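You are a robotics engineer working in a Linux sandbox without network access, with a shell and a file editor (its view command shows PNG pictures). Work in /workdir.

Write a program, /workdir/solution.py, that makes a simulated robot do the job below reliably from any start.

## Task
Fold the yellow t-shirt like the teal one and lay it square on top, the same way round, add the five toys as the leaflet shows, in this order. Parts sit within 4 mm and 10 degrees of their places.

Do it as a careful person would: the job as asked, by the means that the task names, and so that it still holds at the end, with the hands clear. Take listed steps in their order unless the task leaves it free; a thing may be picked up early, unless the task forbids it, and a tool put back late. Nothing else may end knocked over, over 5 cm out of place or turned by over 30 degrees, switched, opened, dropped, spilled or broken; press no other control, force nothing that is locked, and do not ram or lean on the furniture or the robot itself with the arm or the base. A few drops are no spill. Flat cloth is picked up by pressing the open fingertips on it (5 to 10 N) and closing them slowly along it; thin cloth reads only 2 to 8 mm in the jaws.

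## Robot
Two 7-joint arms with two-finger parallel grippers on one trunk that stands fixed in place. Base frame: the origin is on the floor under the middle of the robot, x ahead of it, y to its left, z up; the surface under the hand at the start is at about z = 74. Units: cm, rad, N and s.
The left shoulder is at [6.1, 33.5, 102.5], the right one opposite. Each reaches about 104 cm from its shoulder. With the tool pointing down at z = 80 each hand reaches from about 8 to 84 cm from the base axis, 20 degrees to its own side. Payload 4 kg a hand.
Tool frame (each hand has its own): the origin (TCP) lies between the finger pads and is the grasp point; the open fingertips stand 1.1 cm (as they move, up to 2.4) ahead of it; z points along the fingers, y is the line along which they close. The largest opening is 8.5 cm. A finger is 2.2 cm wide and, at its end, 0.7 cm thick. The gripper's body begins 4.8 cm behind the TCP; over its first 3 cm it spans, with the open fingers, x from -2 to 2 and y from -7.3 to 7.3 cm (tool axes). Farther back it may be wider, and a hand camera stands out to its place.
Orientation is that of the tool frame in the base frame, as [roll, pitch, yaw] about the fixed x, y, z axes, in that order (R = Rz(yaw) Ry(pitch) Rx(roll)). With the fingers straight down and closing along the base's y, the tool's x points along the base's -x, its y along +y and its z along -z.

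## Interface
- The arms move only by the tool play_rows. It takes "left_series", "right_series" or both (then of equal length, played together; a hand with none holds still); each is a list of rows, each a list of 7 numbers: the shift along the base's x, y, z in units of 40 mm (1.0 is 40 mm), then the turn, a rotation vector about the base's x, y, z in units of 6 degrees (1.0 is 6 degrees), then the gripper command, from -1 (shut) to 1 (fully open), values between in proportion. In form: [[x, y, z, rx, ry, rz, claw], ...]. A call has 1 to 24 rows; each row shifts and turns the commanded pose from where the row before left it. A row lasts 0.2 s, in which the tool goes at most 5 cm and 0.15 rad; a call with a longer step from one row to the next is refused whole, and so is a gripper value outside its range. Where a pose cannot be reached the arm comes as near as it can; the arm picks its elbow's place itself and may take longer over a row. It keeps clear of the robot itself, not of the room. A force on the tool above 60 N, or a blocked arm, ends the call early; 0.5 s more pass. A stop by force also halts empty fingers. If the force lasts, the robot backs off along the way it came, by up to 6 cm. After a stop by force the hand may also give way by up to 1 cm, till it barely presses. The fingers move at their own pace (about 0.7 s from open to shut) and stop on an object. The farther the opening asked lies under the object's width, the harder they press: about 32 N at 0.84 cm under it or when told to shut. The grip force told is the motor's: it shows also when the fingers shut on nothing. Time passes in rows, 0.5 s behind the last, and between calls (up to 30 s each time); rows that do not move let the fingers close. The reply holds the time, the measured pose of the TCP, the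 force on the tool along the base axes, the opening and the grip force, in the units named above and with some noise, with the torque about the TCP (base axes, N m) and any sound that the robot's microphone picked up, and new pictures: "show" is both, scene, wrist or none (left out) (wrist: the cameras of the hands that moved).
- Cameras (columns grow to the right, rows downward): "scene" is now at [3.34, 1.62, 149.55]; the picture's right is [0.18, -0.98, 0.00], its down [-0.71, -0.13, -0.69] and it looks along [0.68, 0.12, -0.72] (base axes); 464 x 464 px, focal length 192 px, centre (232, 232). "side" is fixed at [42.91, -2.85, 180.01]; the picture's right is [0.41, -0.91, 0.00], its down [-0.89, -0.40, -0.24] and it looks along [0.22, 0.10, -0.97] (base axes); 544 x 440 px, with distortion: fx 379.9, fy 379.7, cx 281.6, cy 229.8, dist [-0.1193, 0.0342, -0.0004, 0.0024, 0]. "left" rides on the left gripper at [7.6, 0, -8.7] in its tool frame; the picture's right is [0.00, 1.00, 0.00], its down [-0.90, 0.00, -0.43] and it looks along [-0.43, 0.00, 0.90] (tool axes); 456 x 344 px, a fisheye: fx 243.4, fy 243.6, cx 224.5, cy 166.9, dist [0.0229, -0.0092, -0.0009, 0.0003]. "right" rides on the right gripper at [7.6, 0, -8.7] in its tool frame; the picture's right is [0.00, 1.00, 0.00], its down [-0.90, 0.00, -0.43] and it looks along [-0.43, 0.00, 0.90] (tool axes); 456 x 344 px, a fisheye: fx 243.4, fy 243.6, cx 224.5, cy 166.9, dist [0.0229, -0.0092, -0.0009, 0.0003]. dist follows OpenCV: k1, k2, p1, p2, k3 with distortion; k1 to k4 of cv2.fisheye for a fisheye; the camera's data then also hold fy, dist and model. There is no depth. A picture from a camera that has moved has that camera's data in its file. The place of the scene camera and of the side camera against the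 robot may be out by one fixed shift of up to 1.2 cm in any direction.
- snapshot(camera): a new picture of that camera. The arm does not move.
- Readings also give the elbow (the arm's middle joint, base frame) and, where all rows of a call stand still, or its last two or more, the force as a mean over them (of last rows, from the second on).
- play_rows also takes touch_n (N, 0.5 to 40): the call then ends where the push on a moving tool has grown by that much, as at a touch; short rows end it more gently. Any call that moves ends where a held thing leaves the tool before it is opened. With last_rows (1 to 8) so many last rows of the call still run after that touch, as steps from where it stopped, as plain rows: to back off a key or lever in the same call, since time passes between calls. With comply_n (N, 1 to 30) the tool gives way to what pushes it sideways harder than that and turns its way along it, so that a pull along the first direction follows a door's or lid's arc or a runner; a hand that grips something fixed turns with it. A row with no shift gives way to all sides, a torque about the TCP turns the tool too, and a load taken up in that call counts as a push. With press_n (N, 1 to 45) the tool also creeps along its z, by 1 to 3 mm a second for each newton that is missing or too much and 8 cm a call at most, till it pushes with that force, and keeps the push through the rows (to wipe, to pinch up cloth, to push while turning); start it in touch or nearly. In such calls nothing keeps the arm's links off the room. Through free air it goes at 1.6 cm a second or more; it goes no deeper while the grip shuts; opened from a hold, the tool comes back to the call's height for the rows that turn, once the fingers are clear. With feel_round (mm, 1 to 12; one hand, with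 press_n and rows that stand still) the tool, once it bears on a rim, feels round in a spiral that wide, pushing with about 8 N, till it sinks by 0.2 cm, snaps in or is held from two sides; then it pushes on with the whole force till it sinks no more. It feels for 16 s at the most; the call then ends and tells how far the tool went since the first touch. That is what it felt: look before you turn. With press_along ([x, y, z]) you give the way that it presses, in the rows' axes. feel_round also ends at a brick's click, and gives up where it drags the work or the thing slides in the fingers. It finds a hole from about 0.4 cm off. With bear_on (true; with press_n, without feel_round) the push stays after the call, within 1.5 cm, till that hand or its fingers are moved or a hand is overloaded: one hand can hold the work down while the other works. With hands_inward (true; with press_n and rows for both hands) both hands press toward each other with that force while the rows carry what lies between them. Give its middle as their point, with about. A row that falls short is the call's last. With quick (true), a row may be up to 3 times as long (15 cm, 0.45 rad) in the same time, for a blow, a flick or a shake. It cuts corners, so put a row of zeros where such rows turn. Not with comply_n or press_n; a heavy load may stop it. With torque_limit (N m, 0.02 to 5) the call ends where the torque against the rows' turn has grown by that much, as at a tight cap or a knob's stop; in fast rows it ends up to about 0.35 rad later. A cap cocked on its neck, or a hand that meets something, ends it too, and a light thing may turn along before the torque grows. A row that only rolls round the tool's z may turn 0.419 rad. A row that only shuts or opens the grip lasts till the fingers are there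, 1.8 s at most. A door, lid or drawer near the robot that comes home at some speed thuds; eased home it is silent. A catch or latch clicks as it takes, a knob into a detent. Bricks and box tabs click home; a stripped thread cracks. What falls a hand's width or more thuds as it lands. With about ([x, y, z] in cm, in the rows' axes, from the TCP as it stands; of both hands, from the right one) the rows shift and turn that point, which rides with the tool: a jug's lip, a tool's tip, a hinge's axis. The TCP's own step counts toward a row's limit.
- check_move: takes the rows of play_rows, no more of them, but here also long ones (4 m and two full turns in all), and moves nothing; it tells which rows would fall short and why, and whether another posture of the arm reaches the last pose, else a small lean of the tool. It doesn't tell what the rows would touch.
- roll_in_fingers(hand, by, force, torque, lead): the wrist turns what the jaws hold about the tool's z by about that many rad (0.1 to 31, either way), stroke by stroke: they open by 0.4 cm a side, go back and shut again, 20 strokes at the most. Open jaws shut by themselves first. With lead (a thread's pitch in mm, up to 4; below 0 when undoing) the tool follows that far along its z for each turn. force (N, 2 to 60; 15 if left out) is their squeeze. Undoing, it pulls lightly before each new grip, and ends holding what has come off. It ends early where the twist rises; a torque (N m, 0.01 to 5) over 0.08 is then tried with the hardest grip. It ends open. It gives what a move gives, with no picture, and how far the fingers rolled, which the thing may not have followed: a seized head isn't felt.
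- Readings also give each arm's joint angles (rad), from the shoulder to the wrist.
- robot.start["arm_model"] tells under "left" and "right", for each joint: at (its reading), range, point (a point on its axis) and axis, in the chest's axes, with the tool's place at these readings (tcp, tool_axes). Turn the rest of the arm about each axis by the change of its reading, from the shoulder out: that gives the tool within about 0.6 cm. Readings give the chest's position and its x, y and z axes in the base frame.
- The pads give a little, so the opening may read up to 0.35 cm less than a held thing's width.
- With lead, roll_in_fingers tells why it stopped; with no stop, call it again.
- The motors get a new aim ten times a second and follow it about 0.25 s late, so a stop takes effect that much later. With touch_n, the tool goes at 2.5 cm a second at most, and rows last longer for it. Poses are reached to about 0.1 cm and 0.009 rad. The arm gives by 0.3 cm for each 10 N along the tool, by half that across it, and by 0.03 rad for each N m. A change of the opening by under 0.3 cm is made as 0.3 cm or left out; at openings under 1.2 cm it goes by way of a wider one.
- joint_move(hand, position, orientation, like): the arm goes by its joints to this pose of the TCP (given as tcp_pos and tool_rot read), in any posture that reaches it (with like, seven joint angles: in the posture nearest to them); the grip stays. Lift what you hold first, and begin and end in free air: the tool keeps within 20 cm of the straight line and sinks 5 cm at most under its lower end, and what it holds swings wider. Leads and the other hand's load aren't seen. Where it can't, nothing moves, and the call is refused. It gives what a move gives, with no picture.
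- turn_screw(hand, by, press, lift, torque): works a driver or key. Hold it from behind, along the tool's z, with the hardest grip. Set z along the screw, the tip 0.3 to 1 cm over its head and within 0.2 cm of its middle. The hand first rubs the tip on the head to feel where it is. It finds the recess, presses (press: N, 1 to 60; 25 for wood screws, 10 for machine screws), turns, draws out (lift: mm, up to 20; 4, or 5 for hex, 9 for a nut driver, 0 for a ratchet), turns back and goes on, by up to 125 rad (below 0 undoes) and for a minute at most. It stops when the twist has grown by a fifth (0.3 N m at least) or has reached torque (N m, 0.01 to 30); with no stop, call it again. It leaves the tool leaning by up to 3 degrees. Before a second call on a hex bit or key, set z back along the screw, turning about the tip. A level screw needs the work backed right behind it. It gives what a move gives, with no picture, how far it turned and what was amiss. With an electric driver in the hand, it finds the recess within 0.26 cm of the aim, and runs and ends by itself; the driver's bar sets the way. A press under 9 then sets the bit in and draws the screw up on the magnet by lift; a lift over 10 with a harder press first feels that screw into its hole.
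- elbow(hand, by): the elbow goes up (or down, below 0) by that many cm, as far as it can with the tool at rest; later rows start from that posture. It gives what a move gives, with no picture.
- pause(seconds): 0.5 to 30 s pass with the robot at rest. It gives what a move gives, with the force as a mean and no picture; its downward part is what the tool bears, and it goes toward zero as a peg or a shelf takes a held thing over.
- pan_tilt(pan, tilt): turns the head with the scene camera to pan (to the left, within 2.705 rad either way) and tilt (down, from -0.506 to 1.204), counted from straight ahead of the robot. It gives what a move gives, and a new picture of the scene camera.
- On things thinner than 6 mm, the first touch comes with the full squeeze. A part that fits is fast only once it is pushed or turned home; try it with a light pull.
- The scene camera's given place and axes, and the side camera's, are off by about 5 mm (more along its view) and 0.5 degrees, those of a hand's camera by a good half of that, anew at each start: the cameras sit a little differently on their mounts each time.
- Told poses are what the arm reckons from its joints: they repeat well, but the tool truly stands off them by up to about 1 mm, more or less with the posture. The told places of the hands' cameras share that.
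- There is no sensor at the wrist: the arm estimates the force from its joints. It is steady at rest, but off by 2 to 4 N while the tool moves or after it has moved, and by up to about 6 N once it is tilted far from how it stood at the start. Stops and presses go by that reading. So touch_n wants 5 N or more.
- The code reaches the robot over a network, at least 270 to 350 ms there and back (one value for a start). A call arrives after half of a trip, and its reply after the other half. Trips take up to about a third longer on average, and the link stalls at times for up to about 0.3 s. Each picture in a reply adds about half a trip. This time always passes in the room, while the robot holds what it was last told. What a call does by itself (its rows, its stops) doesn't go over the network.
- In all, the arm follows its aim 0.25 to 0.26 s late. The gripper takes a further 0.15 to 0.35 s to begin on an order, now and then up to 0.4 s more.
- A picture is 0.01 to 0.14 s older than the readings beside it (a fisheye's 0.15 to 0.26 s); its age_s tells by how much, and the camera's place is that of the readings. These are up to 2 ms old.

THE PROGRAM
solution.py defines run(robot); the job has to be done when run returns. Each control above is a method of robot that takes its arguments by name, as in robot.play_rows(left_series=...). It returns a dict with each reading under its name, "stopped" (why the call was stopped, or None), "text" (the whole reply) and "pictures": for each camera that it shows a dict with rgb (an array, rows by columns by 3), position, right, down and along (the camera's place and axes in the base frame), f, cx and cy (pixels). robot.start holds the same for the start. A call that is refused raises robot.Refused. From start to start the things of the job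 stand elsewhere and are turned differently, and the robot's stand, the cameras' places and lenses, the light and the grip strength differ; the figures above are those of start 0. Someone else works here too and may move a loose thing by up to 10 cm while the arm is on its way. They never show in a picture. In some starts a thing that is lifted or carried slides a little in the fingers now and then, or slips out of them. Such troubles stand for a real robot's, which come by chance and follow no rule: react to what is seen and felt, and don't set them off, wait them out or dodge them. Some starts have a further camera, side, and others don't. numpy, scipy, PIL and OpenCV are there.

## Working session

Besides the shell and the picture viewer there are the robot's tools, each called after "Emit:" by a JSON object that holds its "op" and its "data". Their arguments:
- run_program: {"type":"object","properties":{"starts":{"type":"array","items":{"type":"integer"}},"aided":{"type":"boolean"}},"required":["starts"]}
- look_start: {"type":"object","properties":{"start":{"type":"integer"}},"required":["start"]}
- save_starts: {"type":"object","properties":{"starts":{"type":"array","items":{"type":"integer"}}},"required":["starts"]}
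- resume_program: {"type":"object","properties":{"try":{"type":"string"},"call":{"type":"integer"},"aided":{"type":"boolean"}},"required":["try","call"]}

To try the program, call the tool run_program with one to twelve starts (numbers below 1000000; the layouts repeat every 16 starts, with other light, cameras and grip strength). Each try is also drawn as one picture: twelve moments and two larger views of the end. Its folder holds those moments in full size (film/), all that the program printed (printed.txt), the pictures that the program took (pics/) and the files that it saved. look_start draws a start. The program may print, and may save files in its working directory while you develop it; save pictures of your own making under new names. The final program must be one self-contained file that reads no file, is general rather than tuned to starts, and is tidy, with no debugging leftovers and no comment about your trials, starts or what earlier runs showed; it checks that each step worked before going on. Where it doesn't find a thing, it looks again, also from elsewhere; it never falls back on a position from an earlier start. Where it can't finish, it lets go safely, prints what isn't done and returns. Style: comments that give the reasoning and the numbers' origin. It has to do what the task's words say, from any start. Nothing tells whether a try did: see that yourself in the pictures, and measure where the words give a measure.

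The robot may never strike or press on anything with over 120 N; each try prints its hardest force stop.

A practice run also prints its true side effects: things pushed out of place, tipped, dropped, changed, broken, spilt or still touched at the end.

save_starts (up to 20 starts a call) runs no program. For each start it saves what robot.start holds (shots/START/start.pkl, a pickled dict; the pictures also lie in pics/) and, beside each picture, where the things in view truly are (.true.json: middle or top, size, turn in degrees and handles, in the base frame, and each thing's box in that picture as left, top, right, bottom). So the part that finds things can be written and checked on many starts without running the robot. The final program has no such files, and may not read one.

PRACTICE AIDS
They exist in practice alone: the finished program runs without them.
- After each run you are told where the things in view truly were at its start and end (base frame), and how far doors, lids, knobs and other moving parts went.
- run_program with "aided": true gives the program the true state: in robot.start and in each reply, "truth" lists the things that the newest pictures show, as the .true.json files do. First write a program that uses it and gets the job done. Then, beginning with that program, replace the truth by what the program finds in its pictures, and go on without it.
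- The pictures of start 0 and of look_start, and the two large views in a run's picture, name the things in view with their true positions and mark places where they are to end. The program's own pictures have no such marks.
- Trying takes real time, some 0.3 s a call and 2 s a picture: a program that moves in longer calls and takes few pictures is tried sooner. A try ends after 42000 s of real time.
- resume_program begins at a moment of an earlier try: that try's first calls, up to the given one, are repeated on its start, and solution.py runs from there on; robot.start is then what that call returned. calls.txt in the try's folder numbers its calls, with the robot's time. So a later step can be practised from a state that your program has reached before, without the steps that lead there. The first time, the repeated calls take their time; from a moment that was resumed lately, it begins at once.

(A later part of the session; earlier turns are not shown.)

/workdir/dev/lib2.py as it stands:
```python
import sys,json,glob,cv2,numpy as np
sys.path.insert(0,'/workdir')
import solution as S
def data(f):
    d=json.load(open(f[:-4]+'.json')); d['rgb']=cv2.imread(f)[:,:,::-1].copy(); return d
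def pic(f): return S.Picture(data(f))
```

```bash
cd /workdir && cat dev/src/a_base.py dev/src/b_seecloth.py
```

```text
"""Fold the yellow t-shirt onto the teal one in the gift tray, then seat the five toys in the tray's block.

Lengths are cm and angles degrees, in the base frame. Sizes of things were measured on the things themselves;
where they lie is always taken from pictures.
"""
from collections import namedtuple
from itertools import product

import cv2
import numpy as np
from scipy import ndimage, optimize
from scipy.spatial.transform import Rotation

TABLE = 74.0
UP = np.array([0.0, 0.0, 1.0])
HANDS = ('left', 'right')


class Failed(Exception):
    """A step did not work and cannot be made good."""


# ---------------------------------------------------------------- geometry

def turned(axis, degrees):
    return Rotation.from_euler(axis, degrees, degrees=True).as_matrix()


def tool(heading, lean):
    """Fingers down, hand camera on the side of the heading, fingertips leaning towards the heading."""
    return turned('z', heading) @ turned('y', -lean) @ np.diag([1.0, -1.0, -1.0])


def unit(vector):
    return vector / (np.linalg.norm(vector, axis=-1, keepdims=True) + 1e-9)


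class Frame:
    """Axes on the table top: u along the yaw, v to the left of it, h up."""

    def __init__(self, origin, yaw=0.0):
        self.origin = np.array([origin[0], origin[1], TABLE])
        self.yaw = float(yaw)
        self.axes = turned('z', yaw)

    def __call__(self, u, v, h=0.0):
        return self.origin + np.stack(np.broadcast_arrays(u, v, h), axis=-1) @ self.axes.T

    def local(self, point):
        return (np.asarray(point) - self.origin) @ self.axes


# ---------------------------------------------------------------- cameras

TABLE_BLUE = np.array([0.736, 1.0, 1.298])      # the table's red and blue against its green where white shows white


def to_hsv(rgb):
    return cv2.cvtColor(cv2.GaussianBlur(rgb, (0, 0), 0.7), cv2.COLOR_RGB2HSV)


def balanced(rgb):
    """Takes the cast of light and camera, up to 15 % in red and blue, out of a hand camera's picture, by the table in it."""
    h, s, v = cv2.split(to_hsv(rgb))
    table = (np.abs(h - 210) < 12) & (s > 0.15) & (v > 0.25)
    if table.sum() < 3000:
        return rgb
    seen = np.median(rgb[table & (s >= np.median(s[table]))], axis=0)       # the paler half holds glare and bluish greys
    gain = (TABLE_BLUE * seen[1] / seen) ** 0.75                            # the rest of a difference is the table's sheen
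    return np.float32(np.minimum(rgb * np.clip(gain, 0.85, 1.15), 1))


class Picture:
    """A picture with the model of the camera that took it."""

    def __init__(self, data):
        self.fisheye = data['dist'] if data.get('model') == 'fisheye' else None
        self.rgb = np.float32(data['rgb']) / 255
        if self.fisheye is not None:
            self.rgb = balanced(self.rgb)
        self.hsv = to_hsv(self.rgb)
        self.axes = np.array([data['right'], data['down'], data['along']], float).T
        self.position = np.array(data['position'], float)
        self.focal = np.array([data['f'], data.get('fy', data['f'])])
        self.centre = np.array([data['cx'], data['cy']]) - 0.5      # array indices count from a pixel's middle

    def bent(self, angle):
        """Distance from the picture's centre, in focal lengths, of a ray at this angle to the optical axis."""
        if self.fisheye is None:
            return np.tan(np.minimum(angle, 1.5))
        return angle * (1 + sum(k * np.minimum(angle, 1.4) ** (2 * i + 2) for i, k in enumerate(self.fisheye)))

    def project(self, points):
        seen = (np.asarray(points) - self.position) @ self.axes
        across = np.linalg.norm(seen[..., :2], axis=-1, keepdims=True) + 1e-9
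        return self.centre + self.focal * seen[..., :2] / across * self.bent(np.arctan2(across, seen[..., 2:]))

    def meet(self, pixel, z):
        """Where the ray of a pixel meets the level z."""
        offset = (np.asarray(pixel, float) - self.centre) / self.focal
        angles = np.linspace(0, 1.4, 200)
        angle = np.interp(np.linalg.norm(offset), self.bent(angles), angles)
        ray = self.axes @ np.append(unit(offset) * np.sin(angle), np.cos(angle))
        return self.position + ray * (z - self.position[2]) / min(ray[2], -0.05)

    def colour(self, name):
        """Per pixel, from 0 to 1: how surely it has this colour."""
        hue, spread, least, most, darkest = COLOURS[name]
        h, s, v = cv2.split(self.hsv)
        if name == 'blue':      # the bottle has the table's hue, but a third more saturation or over
            least *= np.median(np.append(s[self.colour('table') > 0.5], 0.4))
        off = np.abs((h - hue + 180) % 360 - 180)
        ramps = ((spread - off) / 6, (s - least) / 0.1, (most - s) / 0.1, (v - darkest) / 0.08)
        return np.clip(np.min(ramps, axis=0) + 0.5, 0, 1)


# Hue, its spread, least and most saturation, least brightness. Light changes brightness a lot but hue by under
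# 10 degrees, so the bounds lie midway between neighbouring colours.
COLOURS = {
    'yellow': (51, 15, 0.30, 2.0, 0.15),
    'orange': (24, 12, 0.55, 2.0, 0.15),
    'red': (358, 12, 0.58, 2.0, 0.20),
    'pink': (326, 21, 0.30, 2.0, 0.08),
    'purple': (264, 22, 0.30, 2.0, 0.12),
    'blue': (213, 16, 1.33, 2.0, 0.15),
    'table': (214, 22, 0.27, 0.68, 0.10),
    'teal': (180, 17, 0.30, 2.0, 0.15),
    'green': (122, 38, 0.22, 2.0, 0.20),
    'white': (0, 360, -1.0, 0.24, 0.40),
}


def sample(image, pixels):
    """The image between its pixels; 0 outside it."""
    pixels = np.float32(pixels)
    flat = pixels.reshape(-1, pixels.shape[-2], 2)
    values = cv2.remap(image, flat[..., 0], flat[..., 1], cv2.INTER_LINEAR)
    return values.reshape(pixels.shape[:-1] + image.shape[2:])


class Plan:
    """A view from straight above of a level piece of a frame: rows run along u, columns along v."""

    def __init__(self, frame, u_range, v_range, h, cell):
        self.frame, self.cell = frame, cell
        self.u, self.v = np.arange(*u_range, cell), np.arange(*v_range, cell)
        self.points = frame(self.u[:, None], self.v[None, :], h)

    def of(self, picture, image):
        return sample(image, picture.project(self.points))

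    def evidence(self, pictures, pro, contra):
        """From +1 (shows a colour of pro) to -1 (one of contra); 0 where hidden by something else or out of view."""
        total = sum(self.of(p, sum(map(p.colour, pro)) - sum(map(p.colour, contra))) for p in pictures)
        return np.clip(total, -1, 1)

    def fit(self, evidence, outline, yaws):
        """The frame in which an outline covers the most evidence, and the mean evidence under it (1 at best)."""
        size = int(np.linalg.norm(outline, axis=1).max() / self.cell) + 2

        def stencil(yaw):
            corners = outline @ turned('z', yaw)[:2, :2].T / self.cell + size
            mask = np.zeros((2 * size + 1, 2 * size + 1), np.float32)
            return cv2.fillPoly(mask, [np.int32(corners[:, ::-1] * 16)], 1.0, shift=4)

        def best_place(yaw):
            score = cv2.filter2D(evidence, -1, stencil(yaw), borderType=cv2.BORDER_CONSTANT)
            return score.max(), *np.unravel_index(score.argmax(), score.shape), yaw

        inside = np.argwhere(stencil(0) > 0) - size
        smooth = cv2.GaussianBlur(evidence, (0, 0), 1.0)

        def mean_under(pose, image=smooth):
            cells = inside @ turned('z', pose[2])[:2, :2].T + pose[:2]
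            return ndimage.map_coordinates(image, cells.T, order=1).mean()

        start = np.array(max(map(best_place, yaws))[1:], float)
        simplex = np.vstack([start, start + np.eye(3)])
        row, column, yaw = pose = optimize.minimize(lambda pose: -mean_under(pose), start, method='Nelder-Mead',
                                                    options={'initial_simplex': simplex, 'xatol': 0.05}).x
        origin = self.frame(self.u[0] + row * self.cell, self.v[0] + column * self.cell)
        return Frame(origin, self.frame.yaw + yaw), mean_under(pose, evidence)


def mirrored(left_half):
    """A closed outline from the (u, v) corners of its left half."""
    half = np.array(left_half, float)
    return np.vstack([half, half[::-1] * [1, -1]])


def largest_patch(mask):
    labels, count = ndimage.label(mask)
    if count == 0:
        return mask
    return ndimage.binary_fill_holes(labels == 1 + np.bincount(labels.ravel())[1:].argmax())


# ---------------------------------------------------------------- arms

Goal = namedtuple('Goal', 'at turn gap', defaults=(None, None, None))      # place, orientation, opening; None keeps it

OPEN = 8.5
SHOULDERS = {'left': np.array([6.1, 33.5, 102.5]), 'right': np.array([6.1, -33.5, 102.5])}
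WRIST = np.array([0, 0, -31.0])         # in the tool frame, from the arm model
WRIST_REACH = 71.0                      # the stretched arm spans 73.5
WRIST_NEAREST = 26.5                    # the elbow's end stop keeps the wrist 24 from the shoulder
POSTURE = {'left': [0.1, 0.5, 0.0, 1.5, 0.0, 0.8, -0.1], 'right': [-0.3, 0.5, -0.7, 1.8, 0.1, 0.5, 0.2]}   # elbows up
CAMERA = np.array([7.6, 0, -8.7])
CAMERA_AXIS = unit(np.array([-0.43, 0, 0.90]))
TCP = np.zeros(3)
FINGERTIP = np.array([-1.1, 0, 2.4])    # the corner of the shut fingers that a leaning tool holds cloth with


def wrist_distance(hand, at, turn, point=FINGERTIP):
    return np.linalg.norm(at + turn @ (WRIST - point) - SHOULDERS[hand])


def least_lean(hand, at, heading, lean, point=FINGERTIP):
    """Leaning brings the wrist nearer to the shoulder: the least lean, from this one on, that reaches the place."""
    for lean in range(int(lean), 80):
        if wrist_distance(hand, at, tool(heading, lean), point) < WRIST_REACH:
            break
    return lean


class Arms:
    """Moves in straight legs. A leg is a dict of a Goal per hand, which places self.point of that tool."""

    def __init__(self, robot):
        self.robot, self.now = robot, robot.start
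        self.point = FINGERTIP
        self.gap = {hand: self.opening(hand) for hand in HANDS}

    def turn(self, hand):
        return Rotation.from_euler('xyz', self.now[hand + '_tool_rot']).as_matrix()

    def at(self, hand):
        return np.array(self.now[hand + '_tcp_pos']) + self.turn(hand) @ self.point

    def opening(self, hand):
        return self.now[hand + '_opening']

    def rows(self, legs, step=15.0, swing=0.6):
        """The rows of play_rows for each hand that moves, and where each hand ends."""
        hands = [hand for hand in HANDS if any(hand in leg for leg in legs)]
        here = {hand: Goal(self.at(hand), self.turn(hand), self.gap[hand]) for hand in hands}
        rows = {hand: [] for hand in hands}
        for leg in legs:
            there = {hand: Goal(*(old if new is None else new for old, new in zip(here[hand], leg.get(hand, Goal()))))
                     for hand in hands}
            spin = {hand: Rotation.from_matrix(there[hand].turn @ here[hand].turn.T).as_rotvec() for hand in hands}
            count = int(np.ceil(max(leg.get('rows', 1),
                                    *(np.linalg.norm(there[hand].at - here[hand].at) / step for hand in hands),
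                                    *(np.linalg.norm(spin[hand]) / swing for hand in hands))))
            for hand in hands:
                a, b, parts = here[hand], there[hand], np.linspace(0, 1, count + 1)
                tcp = [a.at + (b.at - a.at) * f - Rotation.from_rotvec(spin[hand] * f).apply(a.turn @ self.point)
                       for f in parts]
                for shift, f in zip(np.diff(tcp, axis=0), parts[1:]):
                    claw = np.clip((a.gap + (b.gap - a.gap) * f) / 4.26 - 1, -1, 1)
                    rows[hand].append([*map(float, shift / 4), *map(float, np.degrees(spin[hand]) / count / 6), float(claw)])
            here = there
        return rows, here

    def can(self, *legs):
        rows, _ = self.rows(legs)
        return 'every row is in reach' in self.robot.check_move(**{h + '_series': r for h, r in rows.items()})['text']

    def shortfall(self, goals):
        """How far the hands are from their goals; 0.06 rad count as 1 cm."""
        return max(max(np.linalg.norm(self.at(hand) - goal.at),
                       Rotation.from_matrix(self.turn(hand) @ goal.turn.T).magnitude() / 0.06) for hand, goal in goals.items())

    def attempt(self, *legs, step=3.5, **options):
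        """Plays the legs, step cm a row at most. True if no call was stopped and the hands arrived."""
        rows, ends = self.rows(legs, step, swing=0.13)
        for first in range(0, max(map(len, rows.values())), 24):
            series = {hand + '_series': rows[hand][first:first + 24] for hand in rows}
            self.now = self.robot.play_rows(**series, show='none', **options)
            joints(self.now, series)  # DEV
            self.gap.update({hand: (series[hand + '_series'][-1][6] + 1) * 4.26 for hand in rows})
            if self.now['stopped']:
                log('  stopped', self.now['stopped'])  # DEV
                return False
        return self.shortfall(ends) < 1.6       # a press leaves the commanded pose up to 1 cm under the true one

    def move(self, *legs, **options):
        """A move that has to get there. With a joint at its end, the arm may need a second call to find its way."""
        _, ends = self.rows(legs)
        if not self.attempt(*legs, **options) and not self.now['stopped']:
            log('  short', float(self.shortfall(ends)), [l for l in self.now['text'].split('\n') if 'row' in l], {h: np.round(g.at, 1) for h, g in ends.items()})  # DEV
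            self.attempt(ends, **options)
            log('  then', float(self.shortfall(ends)))  # DEV
        if self.now['stopped'] or self.shortfall(ends) > 4:     # what a smaller miss does shows in the step's own check
            raise Failed(f"a move fell short ({self.now['stopped'] or 'out of reach'})")

    def swing(self, hand, goal):
        """By the joints, which also brings the arm back into its easy posture; straight if that finds no way."""
        try:
            self.now = self.robot.joint_move(hand=hand, position=(goal.at - goal.turn @ self.point).tolist(), like=POSTURE[hand],
                                             orientation=Rotation.from_matrix(goal.turn).as_euler('xyz').tolist())
            joints(self.now, {hand + '_series': []})  # DEV
        except self.robot.Refused:
            log('  swing refused')  # DEV
            self.move({hand: goal})

    def viewpoint(self, hand, target, distance, heading=0.0, lean=25):
        """The hand's camera aimed at a target. At a lean of 25 it looks straight down; open fingers hide least."""
        for extra in range(20):     # near the robot, the elbow only bends enough if the hand keeps farther off
            sight = CAMERA + (distance + extra) * CAMERA_AXIS
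            turn = tool(heading, least_lean(hand, target, heading, lean, sight))
            if wrist_distance(hand, target, turn, sight) > WRIST_NEAREST:
                break
        return Goal(target + turn @ (self.point - sight), turn, OPEN)

    def picture(self, camera, tag=''):  # DEV
        reply = self.robot.snapshot(camera=camera)  # DEV
        keep({**reply, 'now': self.now}, camera, tag)  # DEV
        return Picture(reply['pictures'][camera])  # DEV
    #FINAL def picture(self, camera):
    #FINAL     return Picture(self.robot.snapshot(camera=camera)['pictures'][camera])


# ---------------------------------------------------------------- seeing the shirts

# The flat yellow shirt from the middle of its hem: hem corner, armpit, sleeve's two corners, shoulder, neck.
SHIRT = mirrored([(0, 16.65), (26, 16.65), (24.8, 20.3), (34, 26), (40.5, 14), (43.6, 7), (45, 5.5), (43.7, 4), (43.3, 0)])
NECK = 43.3
# The teal shirt from its middle: fold, shoulder, neck. Its top lies 2.5 over the table.
PILE = mirrored([(-10.8, 8.2), (-10, 8.9), (8.6, 9.0), (9.7, 7), (10.8, 5.3), (9.9, 3.8), (9.5, 0)])
PILE_TOP = 2.5
PILE_SIZE = np.array([22.9, 18.9])
PACKET_EDGE = 4.5       # the height at which the folded shirt on top of it is widest
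TRAY = mirrored([(-14.6, 15.8), (14.6, 15.8)])
TRAY_HEIGHT = 3.6
WORKSPACE = Frame((0, 0)), (25, 115), (-65, 85)


def find_flat_shirt(pictures, near=None):
    """The frame of the flat shirt (origin: middle of the hem, u to the neck) and how much of it is seen to fit."""
    middle = np.array([NECK / 2, 0])
    if near is None:
        plan = Plan(*WORKSPACE, 0.3, 1.0)
    else:
        plan = Plan(near, (-14, 60), (-40, 40), 0.3, 0.4)
    frame, fit = plan.fit(plan.evidence(pictures, ['yellow'], ['table']), SHIRT - middle, range(-32, 33, 4))
    return Frame(frame(*-middle), frame.yaw), fit


def find_pile(pictures, near=None):
    """The frame of the teal shirt (origin: its middle, u to the neck) and how much of it is seen to fit."""
    if near is None:
        plan = Plan(*WORKSPACE, PILE_TOP - 0.5, 1.0)
    else:
        plan = Plan(near, (-26, 26), (-24, 24), PILE_TOP - 0.5, 0.25)
    pile, fit = plan.fit(plan.evidence(pictures, ['teal'], ['pink', 'table']), PILE, range(-32, 33, 4))
    if near is not None:
        # The soft outline tells the turn to 2 degrees only; where the tray agrees, its straight walls tell it better.
        plan = Plan(pile, (-22, 22), (-26, 20), TRAY_HEIGHT, 0.25)
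        tray, _ = plan.fit(plan.evidence(pictures, ['pink', 'white', 'teal'], ['table']), TRAY, range(-4, 5, 2))
        if abs(tray.yaw - pile.yaw) < 4:
            pile = Frame(pile.origin, tray.yaw)
    return pile, fit


class Outline:
    """The outline of the yellow shirt, front up and neck along u, as seen at the height h in a piece of a frame."""

    def __init__(self, picture, frame, u_range, v_range, h):
        plan = Plan(frame, u_range, v_range, h, 0.2)
        mask = largest_patch(plan.of(picture, picture.colour('yellow')) > 0.5)
        self.area = mask.sum() * plan.cell ** 2
        if self.area < 200:         # half of the finished packet
            raise Failed('the yellow shirt is not where it was laid')
        cactus = frame.local(plan.points[mask & (plan.of(picture, picture.colour('green')) > 0.5)])
        self.front_up = len(cactus) * plan.cell ** 2 > 5         # the print covers 10 to 19 square cm
        rows, columns = mask.any(axis=1), mask.any(axis=0)
        self.u, self.v = plan.u[rows], plan.v[columns]
        self.right = plan.v[mask.argmax(axis=1)][rows]
        self.left = plan.v[::-1][mask[:, ::-1].argmax(axis=1)][rows]
        self.near = plan.u[mask.argmax(axis=0)][columns]
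        self.far = plan.u[::-1][mask[::-1].argmax(axis=0)][columns]
        self.neck = self.find_neck()
        # The neck lies 11 beyond the middle of the print. If it seems much nearer, a shoulder has flopped under.
        if self.front_up and self.neck[0] - cactus[:, 0].mean() < 9.3:
            self.neck = cactus.mean(axis=0)[:2] + [11.1, 0]

    def find_neck(self):
        """The middle of the neck: where the far edge has the shape of the collar with its two points."""
        across = np.linspace(-6.6, 6.6, 67)
        collar = np.interp(np.abs(across), SHIRT[8::-1, 1][:5], SHIRT[8::-1, 0][:5]) - NECK

        def match(v):
            rest = np.interp(v + across, self.v, self.far, left=-50, right=-50) - collar
            slope, level = np.polyfit(across, rest, 1)
            return np.std(rest - slope * across) + 0.1 * abs(slope) + 0.05 * (self.far.max() - level), level, v

        return np.array(min(map(match, self.v))[1:])

    def side(self, edge, u_from, u_to):
        """A straight line v(u) through a stretch of the left or right edge."""
        part = (self.u > u_from) & (self.u < u_to)
        if part.sum() < 10:
            raise Failed('the yellow shirt is crumpled')
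        return np.poly1d(np.polyfit(self.u[part], edge[part], 1))


def shoulder_is_under(picture, bench):
    """Is the collar's left point, near v = 13 on the bench, missing? Lying flat, it is within 0.5 as far out as the right."""
    shape = Outline(picture, bench, (20, 52), (-6, 22), 0.7)
    left, right = (np.interp(np.arange(*span, 0.2), shape.v, shape.far).max() for span in ((11, 17), (-2, 5)))
    log('  left point', left, left - right)  # DEV
    return left < right - 0.7


def cloth_points(picture):
    """Points of the table, one per square cm, that lie at least 2 cm inside the yellow shirt."""
    plan = Plan(*WORKSPACE, 0.5, 1.0)
    return plan.points[ndimage.binary_erosion(largest_patch(plan.of(picture, picture.colour('yellow')) > 0.5), iterations=2)]


def has_moved(points, pictures):
    """Does bare table show where the shirt was?"""
    bare = np.zeros(len(points), bool)
    for picture in pictures:
        table, depth = picture.colour('table') > 0.5, picture.hsv[..., 1] * picture.hsv[..., 2]
        # In bluish light the fingers take on the table's hue, but under half its depth of colour.
        table &= depth > 0.6 * np.percentile(np.append(depth[table], 0.2), 75)
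        bare |= sample(np.float32(table), picture.project(points)) > 0.5
    log('  bare', int(bare.sum()), 'of', len(points))  # DEV
    return bare.sum() > 12
```

```bash
cd /workdir && cat /tmp/sh3.py; cat dev/shear.py; ls runs/037_start*/ | head -40; grep -v '^ *j' runs/037_start301/log.txt | cut -c1-220 | head -60
```

```text
import sys,os; sys.path.insert(0,'/workdir/dev')
from shear import *
rows=[]
for run in sys.argv[1:]:
  for d in sorted(glob.glob(f'/workdir/runs/{run}_*')):
    try: m=measure(d)
    except Exception as e: continue
    if m is None or 'start258' in d: continue
    n=int(d.split('start')[1]); t=TRAYS[n%16]; pile=S.Frame((t[0]-0.1,t[1]+3.2)); P=get(d)
    bench=S.Frame((max(pile.origin[0]-17,46.5),pile.origin[1]+21.5))
    s=S.Outline(P['tuck'],bench,(-10,52),(-12,36),0.9)
    across=np.linspace(-6.6,6.6,67); collar=np.interp(np.abs(across),S.SHIRT[8::-1,1][:5],S.SHIRT[8::-1,0][:5])-S.NECK
    sl=-np.degrees(np.polyfit(across,np.interp(s.neck[1]+across,s.v,s.far)-collar,1)[0])-m['yaw']
    rows.append(dict(n=n,sl=sl,tips=m['tips'],hem=m['hem'],both=(sl+m['hem'])/2,cac=m['cac'],coff=m['coff'],off=m['off'],Eax=(m['EL']+m['ER'])/2,Ecac=m['Ecac'],Ewn=m['Ewn'],Ewf=m['Ewf'],Emid=m['Emid'],Eneck=m['Eneck']))
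K=list(rows[0]); A=np.array([[r[k] for k in K] for r in rows]); print(' '*8,*[f'{k:>5}' for k in K])
for a in A: print(' '*8,*[f'{v:5.1f}' for v in a])
print('mean    ',*[f'{v:5.1f}' for v in A.mean(0)])
for e in ('Eax','Ecac','Ewn','Ewf'): print(f'{e:8}',' '.join(f'{v:5.2f}' for v in np.corrcoef(A.T)[K.index(e)])); print('  slope ',' '.join(f'{np.polyfit(A[:,i],A[:,K.index(e)],1)[0]:5.2f}' for i in range(len(K))))
import sys,os,pickle; sys.path.insert(0,'/workdir/dev')
from stage2 import *
def get(d):
    if glob.glob(d+'/s0*.pkl'):
        f=lambda *t:next((S.Picture(pickle.load(open(g[-1],'rb'))['pic']) for x in t if (g:=sorted(glob.glob(f'{d}/s0*_{x}_*.pkl')))),None)
        if glob.glob(d+'/s0*_bench_*.pkl'):
            b=sorted(glob.glob(d+'/s0*_bench_*.pkl')); L=lambda x:S.Picture(pickle.load(open(x,'rb'))['pic'])
            e=sorted(glob.glob(d+'/s0*_end_*.pkl')); return dict(flip=L(b[1]),tuck=L(b[-1]),end=L(e[int(os.environ.get('END',0))]) if e else None)
        return dict(flip=f('flip'),tuck=f('tuck'),end=f('end'))
    return {k:(pic(v) if v else None) for k,v in stages(d).items()}
def cactus(p,frame,ur,vr,h):
    plan=S.Plan(frame,ur,vr,h,0.1); y=S.largest_patch(plan.of(p,p.colour('yellow'))>0.5); g=S.largest_patch(y&(plan.of(p,p.colour('green'))>0.5))
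    q=frame.local(plan.points[g])[:,:2]; c=q.mean(0); lo,hi=np.percentile(q[:,0],[0.5,99.5])
    a=q[q[:,0]<lo+2].mean(0); b=q[q[:,0]>hi-1.2].mean(0); return c,np.degrees(np.arctan2(b[1]-a[1],b[0]-a[0]))
def slope(v,e,v0,v1):
    k=(v>v0)&(v<v1); return -np.degrees(np.arctan(np.polyfit(v[k],e[k],1)[0]))
def measure(d):
    n=int(d.split('start')[1]); t=TRAYS[n%16]; pile=S.Frame((t[0]-0.1,t[1]+3.2)); P=get(d)
    if P['end'] is None or P['tuck'] is None: return None
    bench=S.Frame((max(pile.origin[0]-17,46.5),pile.origin[1]+21.5)); r={}
    s=S.Outline(P['flip'],bench,(-10,52),(-10,42),0.7); R=s.side(s.right,s.neck[0]-38,s.neck[0]-4); r['f_right']=s.neck[1]-R(s.neck[0]-5); r['f_yaw']=np.degrees(R[1]); r['f_hem']=slope(s.v,s.near,R(2)+2,R(2)+15)
    s=S.Outline(P['tuck'],bench,(-10,52),(-12,36),0.9); nu,nv=s.neck
    L,R=(s.side(e,nu-33,nu-5) for e in (s.left,s.right)); M=(L+R)/2; yaw=np.degrees(M[1])
    r.update(yaw=yaw,off=nv-M(nu),wid=(L-R)(nu-21),taper=(L-R)(nu-5)-(L-R)(nu-37),hem=slope(s.v,s.near,R(0)+1.5,L(0)-1.5)-yaw)
    tips=[(s.far[k].max(),s.v[k][s.far[k].argmax()]) for k in (abs(s.v-nv-5.5)<1.2,abs(s.v-nv+5.5)<1.2)]
    r['tips']=-np.degrees((tips[0][0]-tips[1][0])/11)-yaw
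    c,a=cactus(P['tuck'],bench,(10,45),(-12,36),0.9); r['cac']=a-yaw; r['coff']=c[1]-M(c[0]); r['len']=nu-np.interp(M(0),s.v,s.near)
    s=S.Outline(P['end'],pile,(-20,20),(-18,18),4.8); c,a=cactus(P['end'],pile,(-14,14),(-14,14),5.5)
    L,R=(s.side(e,-9,7) for e in (s.left,s.right))
    r.update(Ecac=a,Eneck=s.neck[1],Eneck_u=s.neck[0],EL=np.degrees(L[1]),ER=np.degrees(R[1]),Enear=slope(s.v,s.near,-6,6),Emid=(L+R)(-9)/2,Ewn=(L-R)(-9),Ewf=(L-R)(7),Eu=np.median(s.near))
    r['Erel']=s.neck[1]-(s.left.max()+s.right.min())/2
    return r
if __name__=='__main__':
    rows=[]
    for run in sys.argv[1:]:
        for d in sorted(glob.glob(f'/workdir/runs/{run}_*')):
            try: r=measure(d)
            except Exception as e: print(d,e); continue
            if r is None: continue
            if not rows: print(' '*8+' '.join(f'{k[:6]:>6}' for k in r))
            rows.append(r); print(run,f"{d.split('start')[1]:>4}"[:4],' '.join(f'{v:6.1f}' for v in r.values()))
    K=list(rows[0]); A=np.array([[r[k] for k in K] for r in rows]); print('mean    ',' '.join(f'{v:6.1f}' for v in A.mean(0))); print('sd      ',' '.join(f'{v:6.1f}' for v in A.std(0)))
    for e in ('Ecac','Eneck','Erel'): print(f'{e:8}',' '.join(f'{v:6.2f}' for v in np.corrcoef(A.T)[K.index(e)]))
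    pickle.dump(rows,open('/tmp/rows.pkl','wb'))
runs/037_start221/:
calls.txt
film
film.png
joints.txt
log.txt
pics
printed.txt
s001_pile_right.pkl
s002_bench_left.pkl
s003_hover_left.pkl
s004_hover_right.pkl
s005_laid_left.pkl
s006_bench_left.pkl
s007_hover_left.pkl
s008_hover_right.pkl
s009_bench_left.pkl
s010_pile_right.pkl
s011_hover_left.pkl
s012_hover_right.pkl
s013_hang_scene.pkl
s014_hang_left.pkl
s015_lay_scene.pkl
s016_lay_left.pkl
s017_lay_right.pkl
s018_free_scene.pkl
s019_end_right.pkl
solution.py

runs/037_start285/:
calls.txt
film
film.png
joints.txt
log.txt
pics
printed.txt
s001_pile_right.pkl
s002_bench_left.pkl
s003_hover_left.pkl
locate [37.35 47.   74.  ] 0.0 0.96 [49.58  2.5  74.  ] 3.5 0.7
pile [49.75  2.96 74.  ] -0.31 0.76
   TRUTH  folded teal t-shirt {'centre': [49.9, 2.7, 75.4], 'yaw': -90.0, 'tilt': 0, 'foot_top_z': [74.4, 76.5]}
bench [46.5  24.46 74.  ]
flat [36.67 46.45 74.  ] 0.74 0.96
  bare 0 of 1252
shut t=48.8 real=223 l [70.1 24.5 74.2] 0.49 3.9 r [40.6 31.4 74.1] 0.68 5.3
  left point 41.8 0.0
laid t=60.1 real=371 l [78.7 51.3 79.1] 0.23 20.4 r [49.8 41.8 75.5] 0.52 3.5
flipped True [40.3  8.8] -1.0 -4.55 [-3.25 -0.78]
heading 15 slack 1.2 shift -1.4
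  bare 0 of 831
shut t=91.4 real=554 l [84.8 42.  74.2] 0.36 5.3 r [48.6 37.8 74.2] 0.52 2.9
laid t=102.6 real=701 l [83.  39.6 75.5] 0.32 4.9 r [45.9 35.8 75.4] 0.32 20.3
strip True [38.34  8.2 ] off -0.72 yaw 6.01 width [15.8 16.  15.8 15.6 15.6 15.6 17. ]
pile [49.75  2.96 74.  ] -0.33 0.76
   TRUTH  folded teal t-shirt {'centre': [49.9, 2.7, 75.4], 'yaw': -90.0, 'tilt': 0, 'foot_top_z': [74.4, 76.5]}
  bare 0 of 486
shut t=142.7 real=971 l [62.8 33.7 74.5] 0.76 8.0 r [63.4 28.  74.3] 0.85 11.8
hang t=150.8 real=1114 l [ 61.7   6.3 103. ] 0.68 5.7 r [ 61.7  -0.7 103. ] 0.76 10.1
pitch 10 {'left': np.float64(3.267185789033109), 'right': np.float64(-3.804917138020833)}
laid t=156.5 real=1214 l [40.9  6.6 78.6] 0.68 5.2 r [40.9 -0.6 78.7] 0.72 10.4
pat t=172.6 real=1255 l [54.8 12.6 76.8] 4.09 0.0 r [54.8 -6.8 76.9] 3.92 0.0
[-0.2, -0.5, 1.7] [-1.6, -2.6, 0.2]
   TRUTH end yellow t-shirt {'centre': [48.7, 2.7, 78.0], 'top_z': 80.7, 'own_corners': [[55.2, 3.7, 77.2], [56.5, -2.2, 76.7], [52.4, 6.1, 77.9], [56.3, -1.9, 77.5]], 'lies_open': 0.27, 'neck': [60.6, 0.6, 76.6]}
packet True [ 0.95 -0.85  0.35  0.15] {'an edge is off by': 0.95, 'its size is off by': 1.3, 'its collar is off the middle by': 2.0, 'a part sticks out by': 1.06}
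```

```bash
cd /workdir && timeout 560 python3 dev/shear.py 034 036 037 038 2>&1 | cut -c1-200
```

```text
/workdir/runs/034_start273 list index out of range
/workdir/runs/034_start274 list index out of range
/workdir/runs/034_start275 list index out of range
/workdir/runs/034_start276 list index out of range
/workdir/runs/034_start278 list index out of range
/workdir/runs/034_start281 list index out of range
/workdir/runs/034_start282 list index out of range
/workdir/runs/034_start283 list index out of range
/workdir/runs/034_start284 list index out of range
/workdir/runs/034_start285 list index out of range
/workdir/runs/034_start286 list index out of range
/workdir/runs/034_start287 list index out of range
/workdir/runs/036_start288 list index out of range
/workdir/runs/036_start289 list index out of range
/workdir/runs/036_start290 list index out of range
/workdir/runs/036_start293 list index out of range
/workdir/runs/036_start294 list index out of range
/workdir/runs/036_start295 list index out of range
/workdir/runs/036_start296 list index out of range
/workdir/runs/036_start298 list index out of range
/workdir/runs/036_start299 list index out of range
/workdir/runs/036_start301 list index out of range
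/workdir/runs/036_start302 list index out of range
/workdir/runs/036_start303 list index out of range
        f_righ  f_yaw  f_hem    yaw    off    wid  taper    hem   tips    cac   coff    len   Ecac  Eneck Eneck_     EL     ER  Enear   Emid    Ewn    Ewf     Eu   Erel
037  221    8.5    3.0   -4.9    2.9   -1.0   16.3   -0.1   -9.3   -2.9   -3.5   -0.6   42.0   -5.7   -2.2   10.6    4.0   -2.8    0.3   -0.7   15.7   17.6  -10.0   -1.6
037  285    9.6    3.0   -4.8    5.3   -0.4   16.0   -0.2   -8.3   -6.3   -5.6    0.6   42.0   -3.5   -0.2    8.8    2.7   -3.6    0.6   -0.3   16.8   18.5  -11.8    0.2
037  289   10.2    2.8   -1.6    4.8   -1.0   16.6    0.7   -1.5   -2.7   -4.6   -0.4   41.4   -6.3   -1.8   10.0    1.4   -3.7    0.2   -0.8   17.0   18.4  -12.0   -0.7
037  291    9.8    2.2   -4.8    4.0    0.3   16.5    0.2   -8.1   -6.1   -4.3    0.6   41.6   -3.6    1.2   10.4    1.1   -5.2   -1.2    0.6   16.8   18.5  -10.4    1.1
037  297   11.1    1.6   -3.0    4.4   -0.5   16.7    0.6   -5.9   -3.3   -2.4   -0.3   42.0   -5.3   -1.2   10.0    2.8   -1.6    1.6   -0.1   17.1   18.3  -11.4   -1.3
037  299    9.9    2.2   -2.4    3.4    0.1   16.5   -0.6   -4.7   -2.3   -2.5   -0.0   42.4   -1.8   -0.6    9.7    2.0   -3.7   -2.4   -0.9   16.3   17.9  -11.0    0.4
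037  300    9.6    3.7   -1.6    3.7   -0.5   15.7    0.2   -7.1   -2.6   -4.8   -0.2   42.8   -2.9   -0.6   10.1    1.3   -5.6   -2.1    0.1   16.0   17.9  -11.4   -0.3
037  301    9.7    4.0   -4.6    6.0   -0.8   15.8    0.7   -9.6   -4.0   -3.8   -0.5   41.9   -7.3   -1.8    9.8    0.4   -7.8   -4.3    0.7   15.7   18.0  -10.8   -1.5
037  302    9.0    2.8   -8.7    3.0   -1.4   16.2    0.1   -7.3   -5.1   -4.6   -0.5   42.1   -4.2   -0.8   10.1    3.5   -5.2   -0.4   -0.1   16.2   18.6  -10.8   -0.7
037  317    9.2    3.2   -5.3    4.1   -0.4   16.0    1.0   -7.4   -5.2   -2.7    0.1   41.3   -2.4    0.8   10.9    3.1   -4.8   -2.2    0.9   16.4   18.6  -10.0    0.0
038  221    8.8    2.0   -2.4    3.4   -1.3   16.4    0.1   -4.8   -1.3   -3.2   -1.5   42.1   -6.8   -2.8   10.1    4.1   -7.6   -1.0   -0.7   16.1   19.4  -10.2   -1.8
038  275   10.4   -2.7   -6.5   -3.2    0.0   18.0   -1.7   -4.0    2.1    2.9   -0.7   42.0    1.4    1.4    9.4   -4.5    1.9    1.6    2.1   21.1   19.3  -12.0   -0.6
038  283    9.4   -3.4   -5.6   -3.2    0.5   16.2    0.2   -1.6   -1.0   -0.3    0.4   42.0    0.8    1.4    9.4    4.0   -1.7   -1.0    0.8   16.6   18.2  -11.8    0.3
038  285    9.3   -0.2   -5.2    1.0   -0.2   16.4    0.6   -2.7   -2.0   -2.3    0.4   42.2   -1.4   -0.2    8.7    3.5   -4.0    1.1   -0.2   17.1   19.2  -11.4    0.0
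038  286    9.7    1.4   -1.4    2.8   -1.2   16.9   -1.1   -5.5   -1.8   -3.5   -1.0   41.7   -2.3   -2.0   10.2    0.3   -2.7    1.1   -0.3   17.1   17.9  -10.8   -1.4
038  288   10.4   -1.4   -5.2    1.0    0.3   15.9    1.1   -1.5    1.1   -1.4   -0.3   42.2   -5.2   -0.0   10.0    3.4   -4.3   -3.7    0.3   16.1   18.2  -11.6   -0.3
038  289    9.8    2.6    1.8    2.6   -0.4   16.6    0.7   -0.4   -0.5   -2.1   -0.3   41.4   -2.9   -1.2   10.4    5.5   -3.7   -0.1   -0.8   16.7   19.3  -11.6   -0.6
038  293   10.4   -0.5   -4.4    1.9    0.2   16.0    0.2   -2.5    0.2    0.0   -0.3   42.1   -2.1   -0.2   10.8    3.7   -5.1    0.5    0.0   15.7   18.1  -10.4    0.0
038  297   10.6   -0.5   -2.9    1.4   -0.7   16.5    1.9   -4.2    0.7   -0.5   -0.8   42.0    1.9    1.6    9.5    5.9   -2.2    3.4    0.9   18.8   21.0  -11.6   -0.3
038  300    9.7    1.0   -2.2    3.2   -0.3   16.7    0.3   -3.6    3.1   -3.4   -1.0   42.4   -5.3   -1.6   10.1   -0.9   -3.0    0.7   -0.1   17.4   18.0  -11.8   -1.1
038  301   10.1    2.8    1.1    4.9   -1.1   16.2    0.4   -4.5   -0.7   -2.2   -0.9   42.3   -7.2   -2.4    9.7    2.8  -11.5   -2.6    0.3   15.9   19.9  -11.2   -1.8
038  302    8.7    2.5   -3.1    2.5   -1.1   15.6    2.3    0.8    1.7    1.2   -1.5   41.6   -3.3   -2.4    9.7    2.5   -9.9   -1.9    0.6   16.4   19.9  -11.0   -1.9
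mean        9.7    1.5   -3.5    2.7   -0.5   16.3    0.3   -4.7   -1.8   -2.4   -0.4   42.0   -3.4   -0.7    9.9    2.4   -4.4   -0.5    0.1   16.8   18.7  -11.1   -0.6
sd          0.6    2.0    2.4    2.3    0.5    0.5    0.9    2.9    2.6    2.1    0.6    0.4    2.6    1.3    0.5    2.2    2.8    1.8    0.7    1.2    0.8    0.6    0.8
Ecac       0.16  -0.63  -0.25  -0.73   0.47   0.35  -0.13   0.25   0.24   0.55   0.27  -0.02   1.00   0.77  -0.28  -0.01   0.58   0.47   0.47   0.60   0.29  -0.27   0.54
Eneck      0.34  -0.59  -0.48  -0.55   0.71   0.22  -0.06  -0.01  -0.06   0.32   0.62  -0.03   0.77   1.00  -0.18  -0.03   0.56   0.23   0.61   0.49   0.14  -0.24   0.81
Erel       0.22  -0.30  -0.33  -0.24   0.76   0.01  -0.11  -0.04  -0.32  -0.07   0.85   0.00   0.54   0.81  -0.11   0.07   0.39   0.05   0.16   0.12  -0.15  -0.13   1.00
```

```bash
cd /workdir && python3 dev/stage2.py 037 end 5 && cat dev/laym.py && cat dev/x_37.py && cat dev/stage2.py | head -60
```

```text
import sys,glob,pickle,numpy as np
sys.path.insert(0,'/workdir/dev')
from stage2 import *
np.set_printoptions(precision=1,suppress=True,linewidth=200)
ims=[]
for d in sorted(glob.glob(f'/workdir/runs/{sys.argv[1]}_*')):
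    n=int(d.split('start')[1]); t=TRAYS[n%16]; pile=S.Frame((t[0]-0.1,t[1]+3.2)); out=[]
    for f in sorted(glob.glob(d+'/s0*_lay_[lr]*.pkl')+glob.glob(d+'/s0*_end_*.pkl')):
        D=pickle.load(open(f,'rb')); T={x['name']:x for x in D['truth']}['yellow t-shirt']; p=S.Picture(D['pic'])
        try:
            s=S.Outline(p,pile,(-5,20),(-18,18),4.0); k=(s.u>3)&(s.u<7)
            out.append(f"{f.split('_')[-2][:1]}{f.split('_')[-1][0]} {s.neck} true {pile.local(T['neck'])[:2]} L {s.left.max():4.1f} R {s.right.min():5.1f}")
        except S.Failed as e: out.append(str(e))
        plan=S.Plan(pile,(-14,16),(-14,14),4.0,0.11); im=np.uint8(np.clip(plan.of(p,p.rgb)/np.percentile(p.rgb,97)*235,0,255))[::-1,::-1,::-1].copy()
        c=lambda u,v:(int((14-v)/0.11),int((16-u)/0.11)); cv2.rectangle(im,c(11.45,9.45),c(-11.45,-9.45),(255,255,255),1); cv2.line(im,c(16,0),c(12,0),(255,255,255),1)
        cv2.putText(im,str(n)+f[f.rindex('/s')+5:-4],(4,18),0,0.5,(0,0,255),2); ims.append(im)
    print(n,' | '.join(out))
cols=int(sys.argv[2])
while len(ims)%cols: ims.append(ims[0]*0)
cv2.imwrite('/workdir/view/r1.png',np.vstack([np.hstack(ims[i:i+cols]) for i in range(0,len(ims),cols)]))
def drape(arms, bench, pile):
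    """Lays the strip doubled on the pile, collar on top, and returns where the pile then was."""
    for _ in range(TRIES):
        picture = look_at_bench(arms, bench, (19, 7))
        shape = Outline(picture, bench, (-10, 52), (-12, 36), 0.9)
        neck_u = shape.neck[0]
        left, right = (shape.side(edge, neck_u - 33, neck_u - 5) for edge in (shape.left, shape.right))
        middle, fold_u = (left + right) / 2, neck_u - TOP_HALF
        strip = Frame(bench(fold_u, middle(fold_u)), bench.yaw + np.degrees(np.arctan(middle[1])))
        log('strip', shape.front_up, shape.neck, 'off', shape.neck[1] - middle(neck_u), 'yaw', strip.yaw, 'width', np.interp(neck_u - np.array([39, 33, 27, 22, 16, 10, 4]), shape.u, shape.left - shape.right))  # DEV
        pile = look_at_pile(arms, pile)
        # A good quarter of the width inside each edge the strip hangs square, and the pinch still takes the flap under it.
        half = (left - right)(fold_u) / 2
        grips = {}
        for hand, v in (('left', half - 5.3), ('right', 4.7 - half)):
            at, heading = strip(-v * np.radians(SKEW), v), strip.yaw + SKEW + INWARD[hand]
            goal = Goal(at, tool(heading, least_lean(hand, at, heading, STRIP_LEAN)))
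            grips[hand] = Grip(goal, 5.5, FOUR_SHEETS, strip.axes @ [0, -np.sign(INWARD[hand]), 0])
        if pinch(arms, grips, cloth_points(picture)):
            break
    else:
        raise Failed('the folded strip could not be picked up by all its layers')
    # Drawn 1.2 apart, the cloth between the hands hangs without pleats.
    across = {hand: strip.local(arms.at(hand))[1] - 0.6 * np.sign(INWARD[hand]) for hand in HANDS}

    def both(frame, u, h, pitch):
        turn = frame.axes @ turned('y', -pitch)
        return {hand: Goal(frame(u, across[hand], h), turn @ tool(INWARD[hand], STRIP_LEAN)) for hand in HANDS}

    # At 29 the hanging ends, 24 long, pass over the tray's wall. They land on the pile's far edge, and the hands
    # then go down on an arc round that edge to the near one.
    place = Frame(pile(0, 0.2), pile.yaw)       # the strip trails a little to the right as it comes down
    arms.move(both(strip, 0, 29, 45), step=2.5)
    arms.move(both(place, 12, 29, 45), step=2.5)
    arms.picture('scene', 'hang'); arms.picture('left', 'hang'); info(arms, 'hang')
    # Pitched fingers lay the fold down level, but near the robot the elbow cannot bend enough for that.
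    for pitch in range(40, -20, -5):
        if all(wrist_distance(hand, goal.at, goal.turn) > WRIST_NEAREST for hand, goal in both(place, -13, 7, pitch).items()):
            break
    arms.move(both(place, 11.2, 24.7, 45), both(place, -2.5, 9.3, pitch), both(place, -9, 4.6, pitch), step=2)
    log('pitch', pitch, across); [arms.picture(c, 'lay') for c in ('scene', 'left', 'right')]
    let_go(arms, pile.axes @ [-3.5, 0, 2.4], gap=3.5)
    arms.picture('scene', 'free')
    return pile



def run(robot):
    arms = Arms(robot)
    try:
        pile = fold(arms)
        print(check_packet(arms, pile))
    except Failed as e:
        print('FAILED', e); info(arms, 'failed'); arms.picture('scene', 'failed'); retire(arms)
# stage2.py RUN stage(flip|tuck|end) COLS : top views from the pics of a final-build run
import sys,os; sys.path.insert(0,'/workdir/dev')
from lib2 import *
TRAYS={0:(65,-5.5),1:(55,-5.5),3:(55,-5.5),4:(55,-5.5),2:(60,-5.5),5:(60,-15.5),7:(60,-15.5),8:(60,-15.5),6:(60,-10.5),9:(60,-10.5),10:(55,-10.5),11:(65,-20.5),12:(50,-5.5),13:(50,-0.5),14:(50,-15.5),15:(55,-20.5)}
def stages(d):
    fs=[f for f in sorted(glob.glob(d+'/pics/*.png')) if not os.path.basename(f).startswith('000')]
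    lefts=[f for f in fs if f.endswith('left.png')]; high=[f for f in lefts if data(f)['position'][2]>108]
    after=[f for f in fs if f>lefts[-1]]
    return dict(flat=high[0],flip=high[1] if len(high)>1 else None,tuck=high[-1] if len(high)>2 else None,end=after[1] if len(after)>1 else None)
if __name__=='__main__':
    run,stage,cols=sys.argv[1],sys.argv[2],int(sys.argv[3]); ims=[]; from shear import get
    for d in sorted(glob.glob(f'/workdir/runs/{run}_*')):
        n=int(d.split('start')[1]); t=TRAYS[n%16]; pile=S.Frame((t[0]-0.1,t[1]+3.2)); f=get(d)[stage]
        if f is None: continue
        p=f; bench=S.Frame((max(pile.origin[0]-17,46.5),pile.origin[1]+21.5))
        plan=S.Plan(pile,(-16,16),(-14,14),4.8,0.07) if stage=='end' else S.Plan(bench,(-8,48),(-8,30),0.8,0.11)
        im=np.uint8(np.clip(plan.of(p,p.rgb)/np.percentile(p.rgb,97)*235,0,255))[::-1,::-1,::-1].copy()
        if stage=='end':
            c=lambda u,v:(int((14-v)/0.07),int((16-u)/0.07)); cv2.rectangle(im,c(11.45,9.45),c(-11.45,-9.45),(255,255,255),1); cv2.line(im,c(16,0),c(12,0),(255,255,255),1)
        cv2.putText(im,str(n),(4,18),0,0.6,(0,0,255),2); ims.append(im)
    while len(ims)%cols: ims.append(ims[0]*0)
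    cv2.imwrite(f'/workdir/view/{stage}.png',np.vstack([np.hstack(ims[i:i+cols]) for i in range(0,len(ims),cols)]))
```

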